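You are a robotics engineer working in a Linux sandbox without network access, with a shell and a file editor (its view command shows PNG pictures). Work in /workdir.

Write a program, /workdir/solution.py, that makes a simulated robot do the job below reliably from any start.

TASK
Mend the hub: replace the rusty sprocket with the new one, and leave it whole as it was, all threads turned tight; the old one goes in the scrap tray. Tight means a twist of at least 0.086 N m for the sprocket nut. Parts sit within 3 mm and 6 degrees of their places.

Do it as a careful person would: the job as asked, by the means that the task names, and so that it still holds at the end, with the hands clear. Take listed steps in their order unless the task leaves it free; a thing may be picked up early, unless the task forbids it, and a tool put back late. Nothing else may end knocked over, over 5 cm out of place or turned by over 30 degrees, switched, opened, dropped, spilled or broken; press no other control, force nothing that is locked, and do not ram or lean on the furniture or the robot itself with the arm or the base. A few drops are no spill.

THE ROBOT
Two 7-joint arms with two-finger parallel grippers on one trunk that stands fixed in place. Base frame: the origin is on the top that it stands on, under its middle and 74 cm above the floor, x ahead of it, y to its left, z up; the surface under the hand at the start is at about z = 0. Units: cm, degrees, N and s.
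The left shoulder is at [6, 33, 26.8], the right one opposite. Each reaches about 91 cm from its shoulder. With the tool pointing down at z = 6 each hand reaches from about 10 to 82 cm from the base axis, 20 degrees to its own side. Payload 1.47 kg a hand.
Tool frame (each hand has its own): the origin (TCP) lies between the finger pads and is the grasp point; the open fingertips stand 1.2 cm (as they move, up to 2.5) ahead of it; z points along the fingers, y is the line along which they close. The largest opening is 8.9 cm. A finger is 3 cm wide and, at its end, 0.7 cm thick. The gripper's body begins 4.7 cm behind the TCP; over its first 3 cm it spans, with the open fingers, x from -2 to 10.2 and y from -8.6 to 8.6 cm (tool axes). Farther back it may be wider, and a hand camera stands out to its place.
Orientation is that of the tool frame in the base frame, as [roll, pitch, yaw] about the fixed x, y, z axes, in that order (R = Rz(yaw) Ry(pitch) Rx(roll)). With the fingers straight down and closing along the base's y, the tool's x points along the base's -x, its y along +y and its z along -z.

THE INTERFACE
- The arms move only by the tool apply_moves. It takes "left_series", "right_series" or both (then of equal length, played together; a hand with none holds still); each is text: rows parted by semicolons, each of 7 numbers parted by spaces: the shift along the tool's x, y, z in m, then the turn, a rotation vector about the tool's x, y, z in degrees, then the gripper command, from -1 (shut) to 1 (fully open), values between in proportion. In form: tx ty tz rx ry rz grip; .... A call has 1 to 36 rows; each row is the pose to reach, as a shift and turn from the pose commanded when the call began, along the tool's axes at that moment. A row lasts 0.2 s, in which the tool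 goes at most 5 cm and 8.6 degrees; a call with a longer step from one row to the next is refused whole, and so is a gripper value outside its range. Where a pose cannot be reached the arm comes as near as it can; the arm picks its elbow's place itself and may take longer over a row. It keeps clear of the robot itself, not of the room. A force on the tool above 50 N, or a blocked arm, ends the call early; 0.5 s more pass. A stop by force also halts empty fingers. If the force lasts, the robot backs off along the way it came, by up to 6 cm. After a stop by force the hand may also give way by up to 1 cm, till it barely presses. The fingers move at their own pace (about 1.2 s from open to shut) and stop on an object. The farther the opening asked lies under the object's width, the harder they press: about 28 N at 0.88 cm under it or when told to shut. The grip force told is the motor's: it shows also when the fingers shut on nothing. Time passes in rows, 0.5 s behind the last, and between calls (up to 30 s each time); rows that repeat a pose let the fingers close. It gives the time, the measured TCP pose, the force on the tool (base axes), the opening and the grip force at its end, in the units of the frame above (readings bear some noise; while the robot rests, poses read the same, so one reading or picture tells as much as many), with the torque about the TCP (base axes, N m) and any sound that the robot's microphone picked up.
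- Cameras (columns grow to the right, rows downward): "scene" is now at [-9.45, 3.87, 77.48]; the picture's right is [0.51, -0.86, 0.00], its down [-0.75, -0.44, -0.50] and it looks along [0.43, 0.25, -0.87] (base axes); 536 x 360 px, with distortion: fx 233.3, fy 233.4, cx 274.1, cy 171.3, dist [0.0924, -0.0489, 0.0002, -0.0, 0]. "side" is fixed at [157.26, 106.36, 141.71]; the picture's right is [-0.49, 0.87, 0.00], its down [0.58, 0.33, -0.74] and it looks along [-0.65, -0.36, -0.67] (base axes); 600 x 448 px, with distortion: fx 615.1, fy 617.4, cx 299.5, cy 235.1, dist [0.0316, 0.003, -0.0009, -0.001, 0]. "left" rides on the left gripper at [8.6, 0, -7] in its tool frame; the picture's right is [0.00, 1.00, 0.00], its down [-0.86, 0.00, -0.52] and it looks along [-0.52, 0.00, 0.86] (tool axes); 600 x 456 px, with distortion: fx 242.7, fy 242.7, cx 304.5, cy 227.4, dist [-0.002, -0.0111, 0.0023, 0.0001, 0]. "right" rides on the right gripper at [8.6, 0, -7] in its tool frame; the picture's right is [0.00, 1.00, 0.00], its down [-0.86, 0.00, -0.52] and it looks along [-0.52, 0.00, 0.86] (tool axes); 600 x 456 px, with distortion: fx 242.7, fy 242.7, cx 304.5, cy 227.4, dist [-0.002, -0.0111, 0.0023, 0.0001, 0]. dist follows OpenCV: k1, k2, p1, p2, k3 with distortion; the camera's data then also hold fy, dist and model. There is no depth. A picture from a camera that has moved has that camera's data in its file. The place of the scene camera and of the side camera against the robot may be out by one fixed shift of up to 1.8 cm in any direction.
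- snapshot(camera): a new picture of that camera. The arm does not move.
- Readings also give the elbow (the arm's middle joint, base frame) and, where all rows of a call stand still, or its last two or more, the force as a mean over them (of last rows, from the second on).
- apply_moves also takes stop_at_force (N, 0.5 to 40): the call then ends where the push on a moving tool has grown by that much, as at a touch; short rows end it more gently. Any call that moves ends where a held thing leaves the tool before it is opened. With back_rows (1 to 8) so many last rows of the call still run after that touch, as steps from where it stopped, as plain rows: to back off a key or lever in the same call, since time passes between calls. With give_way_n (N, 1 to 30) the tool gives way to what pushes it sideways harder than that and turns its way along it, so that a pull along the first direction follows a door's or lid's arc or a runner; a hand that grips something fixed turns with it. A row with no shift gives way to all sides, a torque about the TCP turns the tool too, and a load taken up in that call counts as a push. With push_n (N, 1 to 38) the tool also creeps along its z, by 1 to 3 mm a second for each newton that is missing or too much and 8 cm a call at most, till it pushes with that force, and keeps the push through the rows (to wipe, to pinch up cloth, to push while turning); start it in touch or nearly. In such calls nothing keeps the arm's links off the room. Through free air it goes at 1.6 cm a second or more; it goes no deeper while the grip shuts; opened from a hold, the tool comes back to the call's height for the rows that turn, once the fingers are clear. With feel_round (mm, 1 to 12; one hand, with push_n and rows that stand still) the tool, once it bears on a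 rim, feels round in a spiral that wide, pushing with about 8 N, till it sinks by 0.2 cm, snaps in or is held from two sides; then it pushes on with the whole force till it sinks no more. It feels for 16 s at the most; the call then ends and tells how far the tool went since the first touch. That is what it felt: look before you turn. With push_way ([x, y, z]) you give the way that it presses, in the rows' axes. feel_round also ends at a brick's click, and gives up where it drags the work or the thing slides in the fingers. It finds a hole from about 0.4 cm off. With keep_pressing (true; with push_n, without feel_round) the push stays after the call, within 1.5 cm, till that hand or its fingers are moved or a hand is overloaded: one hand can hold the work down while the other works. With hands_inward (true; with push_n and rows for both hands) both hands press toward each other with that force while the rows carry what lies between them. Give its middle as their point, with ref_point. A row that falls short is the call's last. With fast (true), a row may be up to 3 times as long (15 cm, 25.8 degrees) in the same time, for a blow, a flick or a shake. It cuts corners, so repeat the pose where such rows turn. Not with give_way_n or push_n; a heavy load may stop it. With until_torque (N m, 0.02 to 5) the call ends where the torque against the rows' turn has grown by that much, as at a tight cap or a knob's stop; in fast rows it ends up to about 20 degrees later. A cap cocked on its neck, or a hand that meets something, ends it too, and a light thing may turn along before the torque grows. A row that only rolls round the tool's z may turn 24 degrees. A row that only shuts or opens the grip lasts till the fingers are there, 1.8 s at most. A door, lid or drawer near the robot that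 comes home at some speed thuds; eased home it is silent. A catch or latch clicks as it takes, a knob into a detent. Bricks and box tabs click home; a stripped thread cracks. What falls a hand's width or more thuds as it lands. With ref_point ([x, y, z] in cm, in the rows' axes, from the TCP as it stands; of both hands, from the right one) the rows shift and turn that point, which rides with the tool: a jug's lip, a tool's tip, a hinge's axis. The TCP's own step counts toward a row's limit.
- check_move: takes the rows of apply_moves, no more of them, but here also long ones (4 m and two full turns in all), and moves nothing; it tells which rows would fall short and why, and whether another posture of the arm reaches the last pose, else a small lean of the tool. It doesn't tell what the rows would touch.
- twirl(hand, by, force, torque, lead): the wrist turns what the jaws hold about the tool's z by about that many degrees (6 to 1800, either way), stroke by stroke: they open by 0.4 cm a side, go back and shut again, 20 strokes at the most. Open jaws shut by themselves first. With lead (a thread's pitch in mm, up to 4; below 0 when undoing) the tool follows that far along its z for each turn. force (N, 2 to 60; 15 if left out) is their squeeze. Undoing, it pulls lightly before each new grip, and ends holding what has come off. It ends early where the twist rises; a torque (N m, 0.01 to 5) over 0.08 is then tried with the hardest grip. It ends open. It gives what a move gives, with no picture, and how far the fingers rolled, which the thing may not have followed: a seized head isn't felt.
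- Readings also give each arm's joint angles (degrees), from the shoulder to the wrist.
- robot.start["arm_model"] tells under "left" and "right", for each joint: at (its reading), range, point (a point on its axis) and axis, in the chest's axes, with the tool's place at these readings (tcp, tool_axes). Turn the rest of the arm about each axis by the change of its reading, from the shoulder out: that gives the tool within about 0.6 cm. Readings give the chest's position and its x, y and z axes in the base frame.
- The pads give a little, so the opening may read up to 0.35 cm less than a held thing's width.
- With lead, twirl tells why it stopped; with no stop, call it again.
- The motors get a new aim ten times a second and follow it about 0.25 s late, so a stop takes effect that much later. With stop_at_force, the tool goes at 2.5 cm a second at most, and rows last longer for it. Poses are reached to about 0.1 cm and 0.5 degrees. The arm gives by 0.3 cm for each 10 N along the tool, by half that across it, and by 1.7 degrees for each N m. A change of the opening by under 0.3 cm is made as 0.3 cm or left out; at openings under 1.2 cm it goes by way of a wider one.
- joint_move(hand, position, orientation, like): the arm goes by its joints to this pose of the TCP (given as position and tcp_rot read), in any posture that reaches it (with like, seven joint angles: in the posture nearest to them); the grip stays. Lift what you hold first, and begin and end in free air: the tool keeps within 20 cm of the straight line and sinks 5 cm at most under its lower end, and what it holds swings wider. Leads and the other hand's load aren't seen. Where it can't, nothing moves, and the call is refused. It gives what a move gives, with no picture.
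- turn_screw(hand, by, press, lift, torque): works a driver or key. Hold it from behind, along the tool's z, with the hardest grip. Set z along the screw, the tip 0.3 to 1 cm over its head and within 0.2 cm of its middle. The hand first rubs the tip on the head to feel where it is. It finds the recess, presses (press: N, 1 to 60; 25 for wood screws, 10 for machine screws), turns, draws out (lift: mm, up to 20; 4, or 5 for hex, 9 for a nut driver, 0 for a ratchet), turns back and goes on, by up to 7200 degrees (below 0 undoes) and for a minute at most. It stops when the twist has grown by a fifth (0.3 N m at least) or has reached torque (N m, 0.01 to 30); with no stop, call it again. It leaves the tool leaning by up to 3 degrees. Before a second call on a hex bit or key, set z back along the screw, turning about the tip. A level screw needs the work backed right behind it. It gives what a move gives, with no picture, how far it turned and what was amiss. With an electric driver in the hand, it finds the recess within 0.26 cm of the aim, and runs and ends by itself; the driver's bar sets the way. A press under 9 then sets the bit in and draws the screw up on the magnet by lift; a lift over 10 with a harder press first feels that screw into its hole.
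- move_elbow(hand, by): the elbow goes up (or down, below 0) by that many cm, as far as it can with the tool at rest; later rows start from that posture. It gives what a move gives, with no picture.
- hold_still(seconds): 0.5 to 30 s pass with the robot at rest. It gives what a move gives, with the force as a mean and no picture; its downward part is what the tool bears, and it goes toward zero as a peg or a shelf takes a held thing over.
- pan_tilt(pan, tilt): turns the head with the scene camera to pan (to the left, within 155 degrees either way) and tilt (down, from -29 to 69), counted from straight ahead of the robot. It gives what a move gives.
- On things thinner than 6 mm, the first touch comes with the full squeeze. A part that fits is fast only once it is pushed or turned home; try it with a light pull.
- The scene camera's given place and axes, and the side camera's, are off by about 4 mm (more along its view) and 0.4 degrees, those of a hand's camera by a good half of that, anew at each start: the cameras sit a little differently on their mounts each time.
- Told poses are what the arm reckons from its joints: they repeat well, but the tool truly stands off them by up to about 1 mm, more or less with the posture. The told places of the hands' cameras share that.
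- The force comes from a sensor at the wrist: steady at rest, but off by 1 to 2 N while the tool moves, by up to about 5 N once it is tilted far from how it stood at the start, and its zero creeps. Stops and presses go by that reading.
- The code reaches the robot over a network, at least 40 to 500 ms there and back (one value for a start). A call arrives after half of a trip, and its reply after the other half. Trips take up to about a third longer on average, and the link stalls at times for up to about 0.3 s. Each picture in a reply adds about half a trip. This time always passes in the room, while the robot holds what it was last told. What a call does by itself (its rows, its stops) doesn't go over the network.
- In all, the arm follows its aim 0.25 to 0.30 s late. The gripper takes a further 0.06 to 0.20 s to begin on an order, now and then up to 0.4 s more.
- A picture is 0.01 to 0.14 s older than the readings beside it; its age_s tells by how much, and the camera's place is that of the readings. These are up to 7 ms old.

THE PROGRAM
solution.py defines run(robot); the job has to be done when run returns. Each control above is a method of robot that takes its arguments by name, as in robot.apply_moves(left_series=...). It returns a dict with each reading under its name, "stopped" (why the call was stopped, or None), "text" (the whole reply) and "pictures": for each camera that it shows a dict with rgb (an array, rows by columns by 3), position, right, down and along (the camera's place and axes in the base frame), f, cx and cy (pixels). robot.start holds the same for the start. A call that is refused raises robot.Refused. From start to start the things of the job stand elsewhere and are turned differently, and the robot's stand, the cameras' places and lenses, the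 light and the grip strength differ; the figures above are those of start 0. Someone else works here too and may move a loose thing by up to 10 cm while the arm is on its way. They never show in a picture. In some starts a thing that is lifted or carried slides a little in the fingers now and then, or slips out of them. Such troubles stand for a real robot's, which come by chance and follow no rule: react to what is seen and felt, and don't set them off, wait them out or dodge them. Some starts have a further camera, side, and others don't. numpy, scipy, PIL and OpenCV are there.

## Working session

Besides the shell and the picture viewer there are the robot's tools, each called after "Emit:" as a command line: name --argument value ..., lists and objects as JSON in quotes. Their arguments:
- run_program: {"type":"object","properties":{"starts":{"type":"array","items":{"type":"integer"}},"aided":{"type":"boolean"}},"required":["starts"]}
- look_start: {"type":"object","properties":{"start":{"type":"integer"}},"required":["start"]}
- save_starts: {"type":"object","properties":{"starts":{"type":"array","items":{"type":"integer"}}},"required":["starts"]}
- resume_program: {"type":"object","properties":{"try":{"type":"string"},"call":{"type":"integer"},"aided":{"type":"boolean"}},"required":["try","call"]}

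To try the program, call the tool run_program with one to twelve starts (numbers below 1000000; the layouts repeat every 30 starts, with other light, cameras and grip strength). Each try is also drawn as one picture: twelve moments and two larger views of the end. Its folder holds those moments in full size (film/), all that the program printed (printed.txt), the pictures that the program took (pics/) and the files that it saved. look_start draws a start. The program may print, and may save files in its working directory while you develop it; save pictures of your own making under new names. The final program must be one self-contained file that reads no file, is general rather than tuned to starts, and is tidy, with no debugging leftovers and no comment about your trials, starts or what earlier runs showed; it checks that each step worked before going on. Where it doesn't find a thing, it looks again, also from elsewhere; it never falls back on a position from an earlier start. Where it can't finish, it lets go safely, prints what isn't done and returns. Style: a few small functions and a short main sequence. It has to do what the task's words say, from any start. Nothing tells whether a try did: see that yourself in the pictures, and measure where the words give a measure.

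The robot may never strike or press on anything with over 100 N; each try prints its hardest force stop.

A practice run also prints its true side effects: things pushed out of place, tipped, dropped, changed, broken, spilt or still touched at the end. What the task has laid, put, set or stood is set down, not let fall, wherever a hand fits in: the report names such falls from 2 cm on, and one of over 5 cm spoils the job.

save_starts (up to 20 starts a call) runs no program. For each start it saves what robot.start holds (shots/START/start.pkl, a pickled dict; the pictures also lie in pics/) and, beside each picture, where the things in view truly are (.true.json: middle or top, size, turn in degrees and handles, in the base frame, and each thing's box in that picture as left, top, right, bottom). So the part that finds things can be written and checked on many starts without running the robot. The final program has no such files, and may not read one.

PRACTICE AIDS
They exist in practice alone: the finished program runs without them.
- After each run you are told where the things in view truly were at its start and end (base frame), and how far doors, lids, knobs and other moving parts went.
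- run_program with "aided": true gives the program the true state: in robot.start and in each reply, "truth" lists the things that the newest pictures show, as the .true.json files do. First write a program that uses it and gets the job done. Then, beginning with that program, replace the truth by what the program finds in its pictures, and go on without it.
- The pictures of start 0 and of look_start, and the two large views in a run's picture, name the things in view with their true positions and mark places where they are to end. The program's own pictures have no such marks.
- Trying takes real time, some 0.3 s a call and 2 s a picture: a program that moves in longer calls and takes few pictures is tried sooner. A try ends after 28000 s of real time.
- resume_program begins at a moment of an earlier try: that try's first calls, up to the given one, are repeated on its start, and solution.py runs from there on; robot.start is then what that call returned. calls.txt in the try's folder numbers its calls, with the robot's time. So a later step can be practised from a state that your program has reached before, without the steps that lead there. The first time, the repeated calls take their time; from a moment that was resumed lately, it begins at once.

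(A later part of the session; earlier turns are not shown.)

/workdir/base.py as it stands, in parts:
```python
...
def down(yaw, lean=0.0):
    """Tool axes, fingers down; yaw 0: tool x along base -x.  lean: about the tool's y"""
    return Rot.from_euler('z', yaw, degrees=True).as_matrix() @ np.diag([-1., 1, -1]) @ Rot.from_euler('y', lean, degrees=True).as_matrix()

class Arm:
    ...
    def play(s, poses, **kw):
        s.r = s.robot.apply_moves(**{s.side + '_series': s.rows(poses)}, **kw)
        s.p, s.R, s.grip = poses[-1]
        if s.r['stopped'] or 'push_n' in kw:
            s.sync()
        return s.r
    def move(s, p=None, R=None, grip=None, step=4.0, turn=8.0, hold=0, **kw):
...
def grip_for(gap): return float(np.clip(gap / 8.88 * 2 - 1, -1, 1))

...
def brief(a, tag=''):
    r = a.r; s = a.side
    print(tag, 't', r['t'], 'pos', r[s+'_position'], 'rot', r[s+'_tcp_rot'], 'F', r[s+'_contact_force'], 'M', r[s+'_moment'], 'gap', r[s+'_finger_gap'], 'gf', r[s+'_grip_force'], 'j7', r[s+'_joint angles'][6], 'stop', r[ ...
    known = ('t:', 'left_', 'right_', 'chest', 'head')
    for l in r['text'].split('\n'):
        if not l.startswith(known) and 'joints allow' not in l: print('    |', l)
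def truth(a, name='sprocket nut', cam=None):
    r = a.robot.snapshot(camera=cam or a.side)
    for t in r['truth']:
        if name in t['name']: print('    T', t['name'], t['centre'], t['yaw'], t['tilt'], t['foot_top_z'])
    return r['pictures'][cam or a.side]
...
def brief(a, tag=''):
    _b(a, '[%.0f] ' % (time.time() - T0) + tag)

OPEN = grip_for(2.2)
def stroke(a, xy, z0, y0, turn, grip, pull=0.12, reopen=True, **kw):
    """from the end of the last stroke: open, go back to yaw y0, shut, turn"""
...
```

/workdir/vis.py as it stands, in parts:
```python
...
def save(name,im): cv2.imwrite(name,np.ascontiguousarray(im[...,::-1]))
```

```bash
cd /workdir; python3 - <<'E'
s=open('base.py').read()
s=s.replace("""print(tag, 't', r['t'], 'pos', r[s+'_position'], 'rot', r[s+'_tcp_rot'], 'F', r[s+'_contact_force'], 'M', r[s+'_moment'], 'gap', r[s+'_finger_gap'], 'gf', r[s+'_grip_force'], 'j7', r[s+'_joint angles'][6], 'stop', r['stopped'])""",
"""print(tag, str([r[s+'_position'], r[s+'_tcp_rot'], 'F', r.get(s+'_mean force', r[s+'_contact_force']), 'M', r[s+'_moment'], 'gap', r[s+'_finger_gap'], r[s+'_grip_force'], 'j7', r[s+'_joint angles'][6]]).replace(',','').replace("'",''))""")
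s=s.replace("print('    |', l)","print('    |', l[:150])")
open('base.py','w').write(s)
E
cat > ex4.py <<'E'
def run(robot):
    L = Arm(robot, 'left'); L.grip = OPEN
    pics = []
    def shot(name, what='d sprocket'):
        p = truth(L, what); p['name'] = name; p['tcp'] = L.pos; p['R'] = L.rot; pics.append(p)
        pickle.dump(pics, open('ex.pkl', 'wb'))
    H = np.array([30.8, 32.8]); G = grip_for(8.1)
    L.move([*H, 18], down(-45), grip=G, hold=1); shot('studs')
    L.move([*H, 12], hold=1); brief(L); shot('near')
    L.move([*H, 10.6], step=0.2, hold=2); brief(L)
    L.move(grip=-1); L.move(hold=2); brief(L, 'shut'); shot('held0', 'rusty')
    for dz in (0.2, 0.5, 1, 2, 3):
        L.move([*H, 10.6 + dz], step=0.2, hold=2); brief(L, 'up')
    shot('held1', 'rusty')
    L.move([*H, 18]); L.move([47.9, 53.2, 18], step=3); L.move([47.9, 53.2, 3.2], step=3, hold=2); brief(L); shot('tray', 'rusty')
    L.move([47.9, 53.2, 1], step=0.15, stop_at_force=4); brief(L, 'down')
    L.move(grip=G); L.move(hold=2); brief(L); shot('tray2', 'rusty')
    L.move([47.9, 53.2, 20]); L.move([*H, 18], hold=1); shot('bare', 'rusty')
    L.move([*H, 14], down(-45, 0), hold=1); shot('bare2')
    L.move([*H, 18])
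    N = np.array([17.6, 13.2])
    L.move([*N, 18]); L.move([*N, 5], down(-46), hold=1); brief(L); shot('new', 'new')
    L.move([*N, 3.4], step=0.2, hold=2); brief(L)
    L.move(grip=-1); L.move(hold=2); brief(L, 'shut'); shot('held2', 'new')
    L.move([*N, 18], step=3); L.move([*H, 18], down(-45), step=3); L.move([*H, 13.6], hold=2); brief(L); shot('held3', 'new')
E
cat base.py ex4.py > solution.py
```

```text
(no output)
```

Emit:
resume_program --try "005_start0" --call 106 --aided true

```text
start 0: the program ran to its end; ended at 442 s after 39 calls; force stops 0; side effects: rs new is still touched; picture: runs/006_start0/film.png
truly, at the start (base frame, cm): new sprocket middle [17.6, 13.2, 2.0], turned -136.0 degrees; sprocket nut middle [30.8, 28.3, 10.0], turned -135.0 degrees; sprocket nut middle [35.3, 32.8, 10.0], turned -135.0 degrees; sprocket nut middle [30.8, 37.3, 10.0], turned -135.0 degrees; sprocket nut middle [26.3, 32.8, 10.0], turned -135.0 degrees; rusty sprocket middle [30.8, 32.8, 9.2], turned -135.0 degrees; scrap top [47.9, 53.2, 0.4], turned -134.0 degrees; scrap tray middle [47.9, 53.2, 1.8], turned -134.0 degrees; sprocket rest middle [17.6, 13.2, 0.8], turned -136.0 degrees; leaflet middle [60.7, 9.4, 13.3], turned -129.0 degrees
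truly, at the end (base frame, cm): new sprocket middle [30.7, 32.9, 12.2], turned -136.0 degrees; sprocket nut middle [45.0, 29.8, 0.5], turned -15.0 degrees; sprocket nut middle [40.0, 18.0, 0.5], turned -15.0 degrees; sprocket nut middle [30.0, 16.1, 0.5], turned -15.0 degrees; sprocket nut middle [35.0, 17.9, 0.5], turned -15.0 degrees; rusty sprocket middle [48.1, 53.2, 0.8], turned -135.0 degrees; scrap top [47.9, 53.2, 0.4], turned -134.0 degrees; sprocket rest middle [17.6, 13.2, 0.8], turned -136.0 degrees; scrap tray middle [47.9, 53.2, 1.8], turned -134.0 degrees; leaflet middle [60.7, 9.4, 13.3], turned -129.0 degrees
[498]  [[30.8 32.9 11.94] [179.9 0.2 134.6] F [0.0 0.1 -0.1] M [-0.01 0.0 -0.02] gap 8.13 0.0 j7 113.6]
[501]  [[30.79 32.92 10.59] [179.9 0.2 134.6] F [0.0 0.11 -0.13] M [-0.03 -0.02 -0.02] gap 8.13 0.1 j7 113.5]
[507] shut [[30.8 32.89 10.58] [179.9 -0.2 134.8] F [0.18 -0.01 0.3] M [0.08 -0.15 -0.01] gap 7.41 27.3 j7 114.1]
    T rusty sprocket [30.9, 32.8, 9.2] -135.0 0 [8.8, 9.5]
[510] up [[30.75 32.89 10.59] [179.9 -0.2 134.8] F [0.17 -0.15 -4.4] M [-0.03 -0.05 -0.01] gap 7.41 27.9 j7 114.2]
[513] up [[30.8 32.89 10.91] [179.9 -0.2 134.8] F [-0.52 -1.01 -5.5] M [-0.02 0.02 -0.02] gap 7.41 27.7 j7 114.1]
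[515] up [[30.79 32.92 11.46] [179.8 -0.2 134.8] F [-0.18 0.01 -5.82] M [0.02 0.0 -0.02] gap 7.41 27.5 j7 114.2]
[518] up [[30.84 32.91 12.57] [179.8 -0.2 134.8] F [-0.04 0.05 -5.41] M [0.01 0.0 -0.03] gap 7.41 27.7 j7 114.3]
[521] up [[30.82 32.89 13.54] [179.8 -0.2 134.8] F [0.02 -0.13 -5.61] M [0.0 0.0 -0.02] gap 7.41 27.7 j7 114.4]
    T rusty sprocket [30.9, 32.8, 12.1] -135.0 0 [11.7, 12.5]
[531]  [[47.93 53.22 3.17] [179.8 -0.2 134.8] F [0.13 0.28 -6.14] M [0.03 0.0 -0.01] gap 7.41 27.5 j7 119.4]
    T rusty sprocket [48.0, 53.2, 1.8] -135.0 0 [1.4, 2.1]
[537] down [[47.96 53.29 2.16] [179.9 -0.2 134.8] F [-0.1 0.2 -5.6] M [-0.02 -0.01 -0.02] gap 7.41 27.4 j7 120.1]
    | stopped in row 10 (left hand): the force on the tool changed by as much as was asked; the commanded pose now lies on the row's line, as far along as t
[540]  [[47.97 53.3 2.17] [179.9 -0.2 134.8] F [-0.08 0.22 -0.39] M [-0.01 0.0 -0.01] gap 8.07 0.1 j7 120.1]
    T rusty sprocket [48.1, 53.2, 0.8] -135.0 0 [0.4, 1.1]
    T rusty sprocket [48.1, 53.2, 0.8] -135.0 0 [0.4, 1.1]
[552]  [[17.62 13.13 5.04] [-179.8 0.2 134.0] F [0.1 0.3 -0.2] M [-0.04 0.01 -0.02] gap 8.07 0.1 j7 172.1]
    T new sprocket [17.6, 13.2, 2.0] -136.0 0 [1.6, 2.3]
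[555]  [[17.68 13.12 3.43] [-179.8 0.2 134.0] F [0.08 -0.12 -0.13] M [-0.02 -0.01 -0.01] gap 8.07 0.1 j7 171.7]
[563] shut [[17.67 13.13 3.41] [-179.9 0.2 134.0] F [-0.6 0.59 0.6] M [0.18 -0.13 0.08] gap 7.41 27.5 j7 171.9]
    T new sprocket [17.6, 13.2, 2.0] -136.0 0 [1.6, 2.3]
[573]  [[30.78 32.76 13.59] [179.9 0.2 134.8] F [0.2 -0.03 -6.21] M [-0.02 -0.05 -0.01] gap 7.41 28.7 j7 130.8]
    T new sprocket [30.7, 32.9, 12.1] -136.0 0 [11.8, 12.5]
```

```bash
cd /workdir; cat $(ls -d runs/* | tail -1)/printed.txt | cut -c1-200 | head -24
```

```text
[498]  [[30.8 32.9 11.94] [179.9 0.2 134.6] F [0.0 0.1 -0.1] M [-0.01 0.0 -0.02] gap 8.13 0.0 j7 113.6]
[501]  [[30.79 32.92 10.59] [179.9 0.2 134.6] F [0.0 0.11 -0.13] M [-0.03 -0.02 -0.02] gap 8.13 0.1 j7 113.5]
[507] shut [[30.8 32.89 10.58] [179.9 -0.2 134.8] F [0.18 -0.01 0.3] M [0.08 -0.15 -0.01] gap 7.41 27.3 j7 114.1]
    T rusty sprocket [30.9, 32.8, 9.2] -135.0 0 [8.8, 9.5]
[510] up [[30.75 32.89 10.59] [179.9 -0.2 134.8] F [0.17 -0.15 -4.4] M [-0.03 -0.05 -0.01] gap 7.41 27.9 j7 114.2]
[513] up [[30.8 32.89 10.91] [179.9 -0.2 134.8] F [-0.52 -1.01 -5.5] M [-0.02 0.02 -0.02] gap 7.41 27.7 j7 114.1]
[515] up [[30.79 32.92 11.46] [179.8 -0.2 134.8] F [-0.18 0.01 -5.82] M [0.02 0.0 -0.02] gap 7.41 27.5 j7 114.2]
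[518] up [[30.84 32.91 12.57] [179.8 -0.2 134.8] F [-0.04 0.05 -5.41] M [0.01 0.0 -0.03] gap 7.41 27.7 j7 114.3]
[521] up [[30.82 32.89 13.54] [179.8 -0.2 134.8] F [0.02 -0.13 -5.61] M [0.0 0.0 -0.02] gap 7.41 27.7 j7 114.4]
    T rusty sprocket [30.9, 32.8, 12.1] -135.0 0 [11.7, 12.5]
[531]  [[47.93 53.22 3.17] [179.8 -0.2 134.8] F [0.13 0.28 -6.14] M [0.03 0.0 -0.01] gap 7.41 27.5 j7 119.4]
    T rusty sprocket [48.0, 53.2, 1.8] -135.0 0 [1.4, 2.1]
[537] down [[47.96 53.29 2.16] [179.9 -0.2 134.8] F [-0.1 0.2 -5.6] M [-0.02 -0.01 -0.02] gap 7.41 27.4 j7 120.1]
    | stopped in row 10 (left hand): the force on the tool changed by as much as was asked; the commanded pose now lies on the row's line, as far along as t
[540]  [[47.97 53.3 2.17] [179.9 -0.2 134.8] F [-0.08 0.22 -0.39] M [-0.01 0.0 -0.01] gap 8.07 0.1 j7 120.1]
    T rusty sprocket [48.1, 53.2, 0.8] -135.0 0 [0.4, 1.1]
    T rusty sprocket [48.1, 53.2, 0.8] -135.0 0 [0.4, 1.1]
[552]  [[17.62 13.13 5.04] [-179.8 0.2 134.0] F [0.1 0.3 -0.2] M [-0.04 0.01 -0.02] gap 8.07 0.1 j7 172.1]
    T new sprocket [17.6, 13.2, 2.0] -136.0 0 [1.6, 2.3]
[555]  [[17.68 13.12 3.43] [-179.8 0.2 134.0] F [0.08 -0.12 -0.13] M [-0.02 -0.01 -0.01] gap 8.07 0.1 j7 171.7]
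[563] shut [[17.67 13.13 3.41] [-179.9 0.2 134.0] F [-0.6 0.59 0.6] M [0.18 -0.13 0.08] gap 7.41 27.5 j7 171.9]
    T new sprocket [17.6, 13.2, 2.0] -136.0 0 [1.6, 2.3]
[573]  [[30.78 32.76 13.59] [179.9 0.2 134.8] F [0.2 -0.03 -6.21] M [-0.02 -0.05 -0.01] gap 7.41 28.7 j7 130.8]
    T new sprocket [30.7, 32.9, 12.1] -136.0 0 [11.8, 12.5]
```

```bash
cd /workdir; python3 -c "
import pickle,cv2,numpy as np
from vis import *
P={p['name']:p for p in pickle.load(open('runs/006_start0/ex.pkl','rb'))}
save('pics/m0.png',np.vstack([np.hstack([P[k]['rgb'] for k in ('studs','held0','held1')]),np.hstack([P[k]['rgb'] for k in ('bare2','new','held3')])]))
"; wc -l runs/006_start0/calls.txt; tail -3 runs/006_start0/calls.txt
```

```text
145 runs/006_start0/calls.txt
143 439.9 s apply_moves
144 441.4 s apply_moves
145 441.7 s snapshot
```

View /workdir/pics/m0.png

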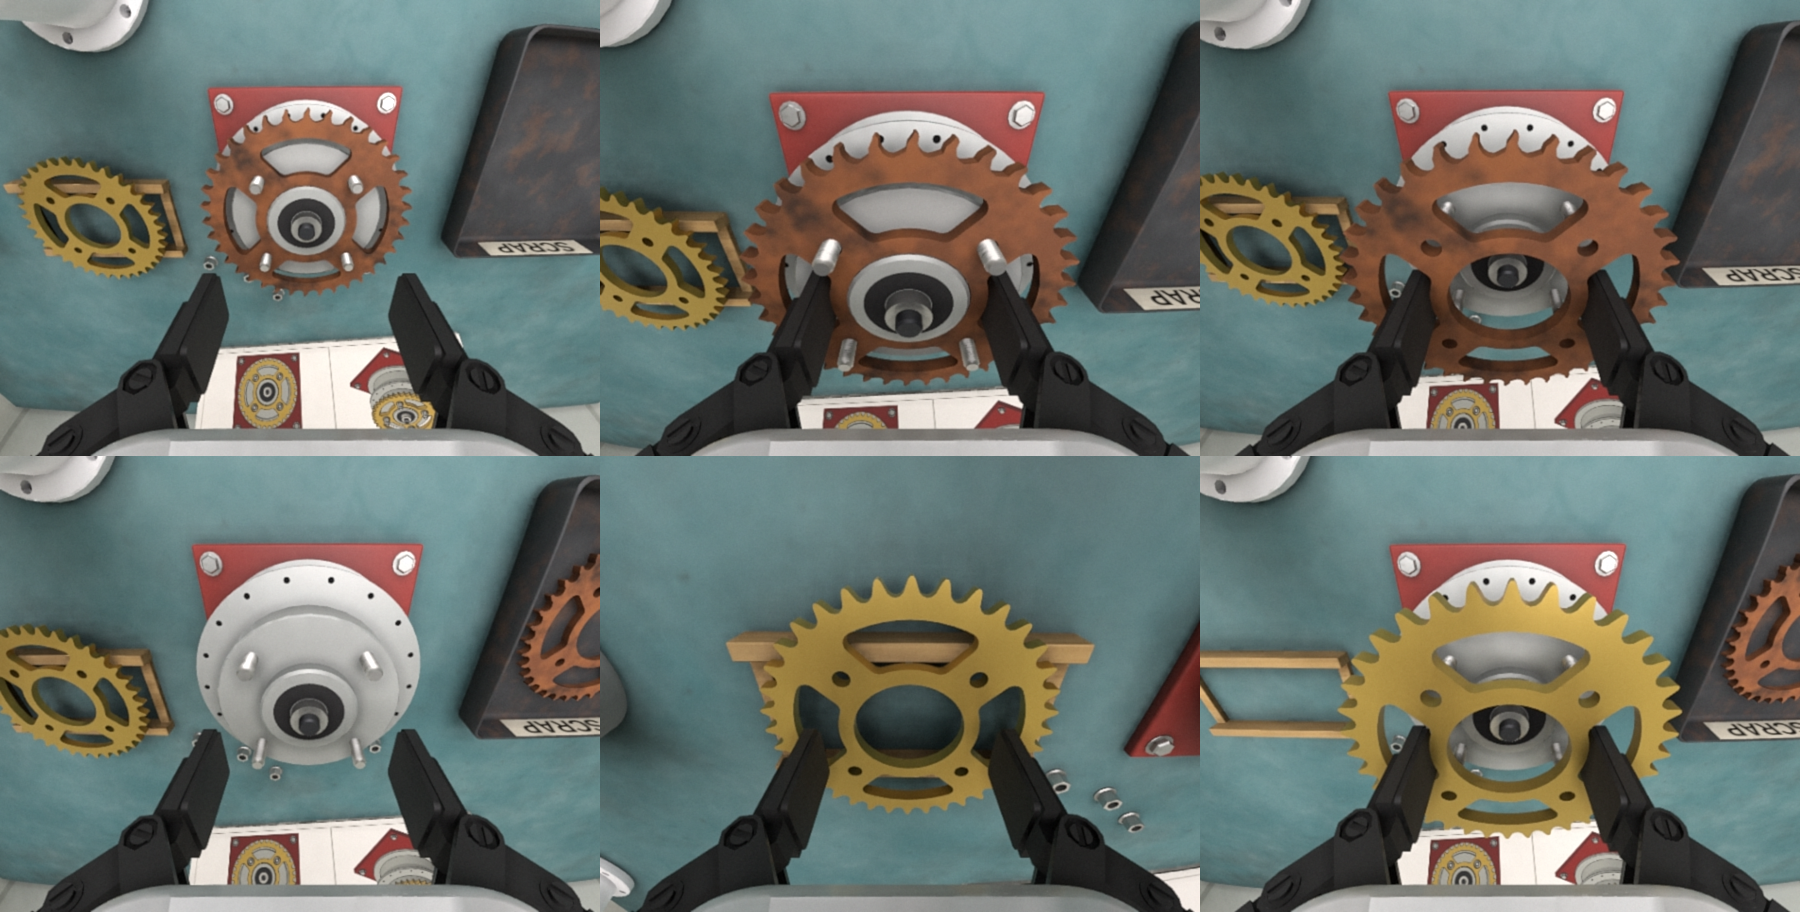

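```bash
cd /workdir; cat > ex5.py <<'E'
def run(robot):
    L = Arm(robot, 'left'); L.grip = -1
    H = np.array([30.88, 32.7]); G = grip_for(8.1)
    for dx, dy, da in [(0, 0, 0), (0.1, 0, 0), (0, 0.1, 0), (0, 0, 1.2), (0, 0, -1.2), (-0.2, 0, 0), (0, 0, 2.5), (0, 0.3, 0), (0, 0, 0)]:
        p = H + [dx, dy]
        L.move([*p, 13.2], down(-44.2 + da), hold=2); print('---', dx, dy, da); truth(L, 'new')
        L.move([*p, 10.4], step=0.2, stop_at_force=8); L.r = robot.hold_still(seconds=0.5); brief(L, 'down'); truth(L, 'new')
        if (dx, dy, da) == (0, 0, 0) and L.r['t'] > 470: break
        L.move([*L.p[:2], 13.2], step=0.4)
    L.move(grip=G); brief(L); truth(L, 'new')
    L.move([*H, 18]); truth(L, 'new')
E
cat base.py ex5.py > solution.py
```

```text
(no output)
```

Emit:
resume_program --try "006_start0" --call 145 --aided true

```text
start 0: the program ran to its end; ended at 512 s after 57 calls; force stops 0; side effects: none; picture: runs/007_start0/film.png
truly, at the start (base frame, cm): new sprocket middle [17.6, 13.2, 2.0], turned -136.0 degrees; sprocket nut middle [30.8, 28.3, 10.0], turned -135.0 degrees; sprocket nut middle [35.3, 32.8, 10.0], turned -135.0 degrees; sprocket nut middle [30.8, 37.3, 10.0], turned -135.0 degrees; sprocket nut middle [26.3, 32.8, 10.0], turned -135.0 degrees; rusty sprocket middle [30.8, 32.8, 9.2], turned -135.0 degrees; scrap top [47.9, 53.2, 0.4], turned -134.0 degrees; scrap tray middle [47.9, 53.2, 1.8], turned -134.0 degrees; sprocket rest middle [17.6, 13.2, 0.8], turned -136.0 degrees; leaflet middle [60.7, 9.4, 13.3], turned -129.0 degrees
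truly, at the end (base frame, cm): new sprocket middle [30.9, 32.8, 9.2], turned -135.0 degrees; sprocket nut middle [45.0, 29.8, 0.5], turned -15.0 degrees; sprocket nut middle [40.0, 18.0, 0.5], turned -15.0 degrees; sprocket nut middle [30.0, 16.1, 0.5], turned -15.0 degrees; sprocket nut middle [35.0, 17.9, 0.5], turned -15.0 degrees; rusty sprocket middle [48.1, 53.2, 0.8], turned -135.0 degrees; scrap top [47.9, 53.2, 0.4], turned -134.0 degrees; sprocket rest middle [17.6, 13.2, 0.8], turned -136.0 degrees; scrap tray middle [47.9, 53.2, 1.8], turned -134.0 degrees; leaflet middle [60.7, 9.4, 13.3], turned -129.0 degrees
--- 0 0 0
    T new sprocket [30.8, 32.8, 11.8] -134.0 0 [11.4, 12.2]
[80] down [[30.94 32.71 10.61] [-179.8 0.2 136.1] F [-0.13 -0.09 -1.1] M [0.0 -0.16 -0.04] gap 7.41 27.4 j7 131.7]
    T new sprocket [30.8, 32.8, 9.2] -134.0 0 [8.8, 9.5]
--- 0.1 0 0
    T new sprocket [30.9, 32.8, 11.7] -135.0 1 [11.1, 12.3]
[90] down [[30.98 32.7 12.56] [-179.8 0.2 136.1] F [-0.06 0.23 -5.8] M [-0.02 0.0 -0.02] gap 7.41 27.3 j7 131.6]
    T new sprocket [30.9, 32.8, 11.1] -135.0 0 [10.7, 11.5]
--- 0 0.1 0
    T new sprocket [30.8, 32.9, 11.7] -136.0 1 [11.2, 12.2]
[103] down [[30.89 32.75 10.71] [179.9 -0.2 135.8] F [0.44 -0.33 -5.92] M [-0.04 0.04 0.0] gap 7.41 28.0 j7 131.5]
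    T new sprocket [30.8, 32.8, 9.2] -136.0 0 [8.8, 9.5]
--- 0 0 1.2
    T new sprocket [30.8, 32.8, 11.7] -134.0 1 [11.2, 12.1]
[118] down [[30.91 32.75 10.72] [179.9 -0.2 136.8] F [0.15 0.28 -5.57] M [-0.06 0.0 0.0] gap 7.41 28.0 j7 132.2]
    T new sprocket [30.8, 32.8, 9.2] -135.0 0 [8.8, 9.5]
--- 0 0 -1.2
    T new sprocket [30.9, 32.8, 11.7] -137.0 1 [11.1, 12.2]
[129] down [[30.88 32.75 12.65] [-179.8 0.1 134.7] F [-0.12 0.65 -5.38] M [-0.08 -0.1 0.01] gap 7.41 27.8 j7 129.7]
    T new sprocket [30.8, 32.8, 11.1] -137.0 0 [10.7, 11.5]
--- -0.2 0 0
    T new sprocket [30.6, 32.7, 11.6] -136.0 0 [11.2, 12.0]
[138] down [[30.82 32.72 12.61] [-179.9 0.3 135.8] F [6.09 4.03 -6.86] M [0.01 -0.2 0.14] gap 7.41 27.6 j7 130.6]
    T new sprocket [30.8, 32.8, 11.1] -136.0 6 [10.0, 12.2]
--- 0 0 2.5
    T new sprocket [30.7, 32.9, 11.6] -135.0 14 [9.3, 13.8]
[150] down [[30.86 32.72 11.3] [179.8 -0.2 138.0] F [6.99 4.63 -7.78] M [-0.01 -0.12 -0.02] gap 7.41 27.7 j7 132.8]
    T new sprocket [30.8, 32.8, 9.7] -135.0 2 [9.0, 10.3]
--- 0 0.3 0
    T new sprocket [30.9, 32.8, 9.2] -135.0 0 [8.8, 9.5]
[157] down [[30.84 32.81 13.25] [-179.9 0.2 135.9] F [-0.96 -5.47 0.77] M [-0.18 0.1 0.16] gap 1.17 27.9 j7 130.3]
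    T new sprocket [30.9, 32.8, 9.2] -135.0 0 [8.8, 9.5]
--- 0 0 0
    T new sprocket [30.9, 32.8, 9.2] -135.0 0 [8.8, 9.5]
[161] down [[30.84 32.8 13.26] [179.9 0.1 135.6] F [-1.94 -1.92 1.21] M [-0.11 0.1 0.14] gap 1.17 28.0 j7 130.1]
    T new sprocket [30.9, 32.8, 9.2] -135.0 0 [8.8, 9.5]
[163]  [[30.97 32.88 13.25] [179.7 0.3 135.7] F [-0.23 -0.12 -0.07] M [-0.04 0.0 -0.01] gap 8.13 0.0 j7 130.2]
    T new sprocket [30.9, 32.8, 9.2] -135.0 0 [8.8, 9.5]
    T new sprocket [30.9, 32.8, 9.2] -135.0 0 [8.8, 9.5]
```

```bash
cd /workdir; cat $(ls -d runs/* | tail -1)/printed.txt | cut -c1-200 | head -8;  tail -1 $(ls -d runs/* | tail -1)/calls.txt
```

```text
--- 0 0 0
    T new sprocket [30.8, 32.8, 11.8] -134.0 0 [11.4, 12.2]
[80] down [[30.94 32.71 10.61] [-179.8 0.2 136.1] F [-0.13 -0.09 -1.1] M [0.0 -0.16 -0.04] gap 7.41 27.4 j7 131.7]
    T new sprocket [30.8, 32.8, 9.2] -134.0 0 [8.8, 9.5]
--- 0.1 0 0
    T new sprocket [30.9, 32.8, 11.7] -135.0 1 [11.1, 12.3]
[90] down [[30.98 32.7 12.56] [-179.8 0.2 136.1] F [-0.06 0.23 -5.8] M [-0.02 0.0 -0.02] gap 7.41 27.3 j7 131.6]
    T new sprocket [30.9, 32.8, 11.1] -135.0 0 [10.7, 11.5]
202 511.9 s snapshot
```

```bash
cd /workdir; cat >> base.py <<'E'
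def servo(a, p, R=None, n=3, tol=0.03):
    p = np.array(p, float)
    a.move(p, R, hold=1)
    for k in range(n):
        e = p - a.pos
        if np.abs(e[:2]).max() < tol: break
        a.move(a.p + e * [1, 1, 0], hold=1)
def near(a, name, xy):
    r = a.robot.snapshot(camera=a.side)
    for t in r['truth']:
        if name in t['name'] and np.hypot(*(np.array(t['centre'][:2]) - xy)) < 2: print('    T', t['centre'], t['yaw'], t['tilt'], t['foot_top_z'])
    return r['pictures'][a.side]
E
cat > ex6.py <<'E'
def run(robot):
    L = Arm(robot, 'left')
    pics = []
    def shot(name, xy):
        p = near(L, 'nut', xy); p['name'] = name; p['tcp'] = L.pos; p['R'] = L.rot; pics.append(p)
        pickle.dump(pics, open('ex.pkl', 'wb'))
    s = np.array([40.02, 18.02]); n = np.array([35.33, 32.82])
    L.move([*s, 18], down(-105), grip=OPEN); L.move([*s, 6], hold=1); shot('above', s)
    servo(L, [*s, 2.8]); shot('at', s)
    L.move(grip=-1); brief(L, 'shut'); L.move([*s, 6], hold=1); shot('held', s)
    L.move([*s, 18]); L.move([*n, 18], down(15)); 
    for dx, dy in [(0.25, 0), (0, -0.18), (-0.12, 0), (0, 0.08), (0, 0)]:
        p = n + [dx, dy]
        servo(L, [*p, 14]); print('---', dx, dy); shot('over', n)
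        L.move([*L.p[:2], 12.6], step=0.1, stop_at_force=5); L.r = robot.hold_still(seconds=0.5); brief(L, 'down'); shot('down', n)
        if dx or dy: L.move([*L.p[:2], 14], step=0.4)
    z = L.p[2] - 0.1
    for k in range(6):
        stroke(L, n, z, 15, -300, -1, reopen=k > 0, pull=0.25); z -= 0.125 * 300 / 360
        brief(L, 'stroke %.2f' % L.p[2]); near(L, 'nut', n)
E
cat base.py ex6.py > solution.py
```

```text
(no output)
```

Emit:
resume_program --try "007_start0" --call 202 --aided true

```text
start 0: the program crashed; ended at 582 s after 55 calls; force stops 0; side effects: rs nut is still touched; picture: runs/008_start0/film.png
truly, at the start (base frame, cm): new sprocket middle [17.6, 13.2, 2.0], turned -136.0 degrees; sprocket nut middle [30.8, 28.3, 10.0], turned -135.0 degrees; sprocket nut middle [35.3, 32.8, 10.0], turned -135.0 degrees; sprocket nut middle [30.8, 37.3, 10.0], turned -135.0 degrees; sprocket nut middle [26.3, 32.8, 10.0], turned -135.0 degrees; rusty sprocket middle [30.8, 32.8, 9.2], turned -135.0 degrees; scrap top [47.9, 53.2, 0.4], turned -134.0 degrees; scrap tray middle [47.9, 53.2, 1.8], turned -134.0 degrees; sprocket rest middle [17.6, 13.2, 0.8], turned -136.0 degrees; leaflet middle [60.7, 9.4, 13.3], turned -129.0 degrees
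truly, at the end (base frame, cm): new sprocket middle [30.9, 32.8, 9.2], turned -135.0 degrees; sprocket nut middle [45.0, 29.8, 0.5], turned -15.0 degrees; sprocket nut middle [35.3, 32.8, 10.7], turned 165.0 degrees; sprocket nut middle [30.0, 16.1, 0.5], turned -15.0 degrees; sprocket nut middle [35.0, 17.9, 0.5], turned -15.0 degrees; rusty sprocket middle [48.1, 53.2, 0.8], turned -135.0 degrees; scrap top [47.9, 53.2, 0.4], turned -134.0 degrees; scrap tray middle [47.9, 53.2, 1.8], turned -134.0 degrees; sprocket rest middle [17.6, 13.2, 0.8], turned -136.0 degrees; leaflet middle [60.7, 9.4, 13.3], turned -129.0 degrees
    T [40.0, 18.0, 0.5] -15.0 0 [0.0, 1.0]
    T [40.0, 18.0, 0.5] -15.0 0 [0.0, 1.0]
[86] shut [[40.04 18.03 2.72] [-179.9 0.2 75.0] F [0.16 0.21 -0.12] M [0.0 -0.01 -0.01] gap 1.2 28.2 j7 101.3]
    T [40.0, 17.9, 3.8] -15.0 0 [3.3, 4.3]
--- 0.25 0
    T [35.6, 32.7, 11.7] 105.0 0 [11.2, 12.2]
[111] down [[35.58 32.77 13.51] [180.0 -0.2 -165.3] F [0.27 0.07 0.02] M [0.02 0.03 -0.01] gap 1.2 28.1 j7 167.9]
    T [35.6, 32.8, 11.3] 105.0 1 [10.8, 11.8]
--- 0 -0.18
    T [35.4, 32.5, 11.8] 105.0 1 [11.3, 12.3]
[127] down [[35.37 32.5 13.5] [180.0 -0.2 -165.3] F [-0.02 0.19 -0.02] M [-0.02 -0.01 -0.02] gap 1.2 27.9 j7 168.2]
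    T [35.4, 32.5, 11.3] 105.0 0 [10.8, 11.8]
--- -0.12 0
    T [35.2, 32.9, 11.8] 105.0 0 [11.3, 12.3]
[142] down [[35.31 32.84 12.99] [-179.8 -0.1 -165.3] F [1.75 -2.74 0.04] M [-0.09 -0.03 -0.02] gap 1.2 27.7 j7 167.5]
    T [35.3, 32.8, 10.8] 105.0 0 [10.3, 11.3]
--- 0 0.08
    T [35.4, 32.9, 11.8] 105.0 0 [11.3, 12.3]
[159] down [[35.28 32.82 13.05] [-179.8 -0.3 -165.4] F [-0.44 -2.82 0.51] M [-0.06 0.05 -0.02] gap 1.2 27.8 j7 167.6]
    T [35.3, 32.8, 10.8] 105.0 0 [10.3, 11.3]
--- 0 0
    T [35.4, 32.8, 11.7] 105.0 0 [11.2, 12.2]
[170] down [[35.38 32.87 13.49] [-180.0 -0.2 -165.3] F [0.15 -0.02 -0.04] M [-0.02 0.02 -0.02] gap 1.2 27.9 j7 167.9]
    T [35.4, 32.9, 11.2] 105.0 0 [10.7, 11.7]
[181] stroke 13.52 [[35.32 32.85 13.3] [-179.8 0.1 -105.0] F [4.38 0.15 -6.49] M [-0.01 -0.08 -0.02] gap 1.2 27.6 j7 -99.2]
    T [35.3, 32.8, 10.7] 165.0 0 [10.2, 11.2]
Traceback (most recent call last):
  File "solution.py", line 119, in run
    stroke(L, n, z, 15, -300, -1, reopen=k > 0, pull=0.25); z -= 0.125 * 300 / 360
    ~~~~~~^^^^^^^^^^^^^^^^^^^^^^^^^^^^^^^^^^^^^^^^^^^^^^^^
  File "solution.py", line 88, in stroke
    return a.play(poses, **kw)
           ~~~~~~^^^^^^^^^^^^^
  File "solution.py", line 30, in play
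    s.r = s.robot.apply_moves(**{s.side + '_series': s.rows(poses)}, **kw)
          ~~~~~~~~~~~~~~~~~~~^^^^^^^^^^^^^^^^^^^^^^^^^^^^^^^^^^^^^^^^^^^^^
Refused: row 3 steps farther than a row can; nothing moved
```

```bash
cd /workdir; cat $(ls -d runs/* | tail -1)/printed.txt | cut -c1-200 | head -12;  tail -1 $(ls -d runs/* | tail -1)/calls.txt; python3 -c "
import pickle,cv2,numpy as np
from vis import *
P=pickle.load(open('runs/008_start0/ex.pkl','rb'))
z=lambda p:cv2.resize(p['rgb'][170:370,205:405],None,fx=3,fy=3,interpolation=cv2.INTER_CUBIC)
save('pics/m0.png',np.vstack([np.hstack([z(P[k]) for k in (0,1,2)]),np.hstack([z(P[k]) for k in (3,4,12)])]))
"
```

```text
    T [40.0, 18.0, 0.5] -15.0 0 [0.0, 1.0]
    T [40.0, 18.0, 0.5] -15.0 0 [0.0, 1.0]
[86] shut [[40.04 18.03 2.72] [-179.9 0.2 75.0] F [0.16 0.21 -0.12] M [0.0 -0.01 -0.01] gap 1.2 28.2 j7 101.3]
    T [40.0, 17.9, 3.8] -15.0 0 [3.3, 4.3]
--- 0.25 0
    T [35.6, 32.7, 11.7] 105.0 0 [11.2, 12.2]
[111] down [[35.58 32.77 13.51] [180.0 -0.2 -165.3] F [0.27 0.07 0.02] M [0.02 0.03 -0.01] gap 1.2 28.1 j7 167.9]
    T [35.6, 32.8, 11.3] 105.0 1 [10.8, 11.8]
--- 0 -0.18
    T [35.4, 32.5, 11.8] 105.0 1 [11.3, 12.3]
[127] down [[35.37 32.5 13.5] [180.0 -0.2 -165.3] F [-0.02 0.19 -0.02] M [-0.02 -0.01 -0.02] gap 1.2 27.9 j7 168.2]
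    T [35.4, 32.5, 11.3] 105.0 0 [10.8, 11.8]
256 581.7 s snapshot
```

View /workdir/pics/m0.png

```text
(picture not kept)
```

```bash
cd /workdir; cat > ex7.py <<'E'
def run(robot):
    L = Arm(robot, 'left'); Rr = Arm(robot, 'right')
    Rr.move([30, -20, 38])
    def rep(tag):
        e = (L.pos - L.p) * 10; w = Rot.from_matrix(L.rot @ L.R.T).as_rotvec(degrees=True)
        print(tag, np.round(e, 1), np.round(w, 1), end=' | ')
    p = np.array([35.3, 32.8, 16.])
    L.move(p, down(-45), hold=1); rep('arrive')
    for k in range(2): L.move(hold=3); rep('stay')
    print()
    for k in range(6): L.move(L.p + [0.03, 0, 0], hold=1); rep('+x')
    print()
    for k in range(6): L.move(L.p - [0.03, 0, 0], hold=1); rep('-x')
    print()
    for k in range(6): L.move(L.p + [0, 0.03, 0], hold=1); rep('+y')
    print()
    for k in range(6): L.move(L.p - [0, 0.03, 0], hold=1); rep('-y')
    print()
    for k in range(6): L.move(L.p - [0, 0, 0.15], hold=1); rep('-z')
    print()
    for k in range(4): L.move(p + [0, 0, 2]); L.move(p, step=0.5, hold=1); rep('from above')
    print()
    for k in range(4):
        d = [(p + 0.3 * (1 - j / 10) * np.array([np.cos(2.4 * j + k), np.sin(2.4 * j + k), 0]), L.R, L.grip) for j in range(11)]
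        L.play(d); rep('dither')
    print()
    for k in range(5): L.move(p, down(-45 + 0.3 * (k + 1)), hold=1); rep('yaw')
    print()
    r = robot.check_move(left_series='0 0 0 0 0 90 1; 0 0 0 0 0 180 1; 0.2 0 0.05 0 0 180 1'); print(r)
    r = robot.check_move(left_series='0 0.3 0 0 0 0 1'); print(r)
E
cat base.py ex7.py > solution.py
```

```text
(no output)
```

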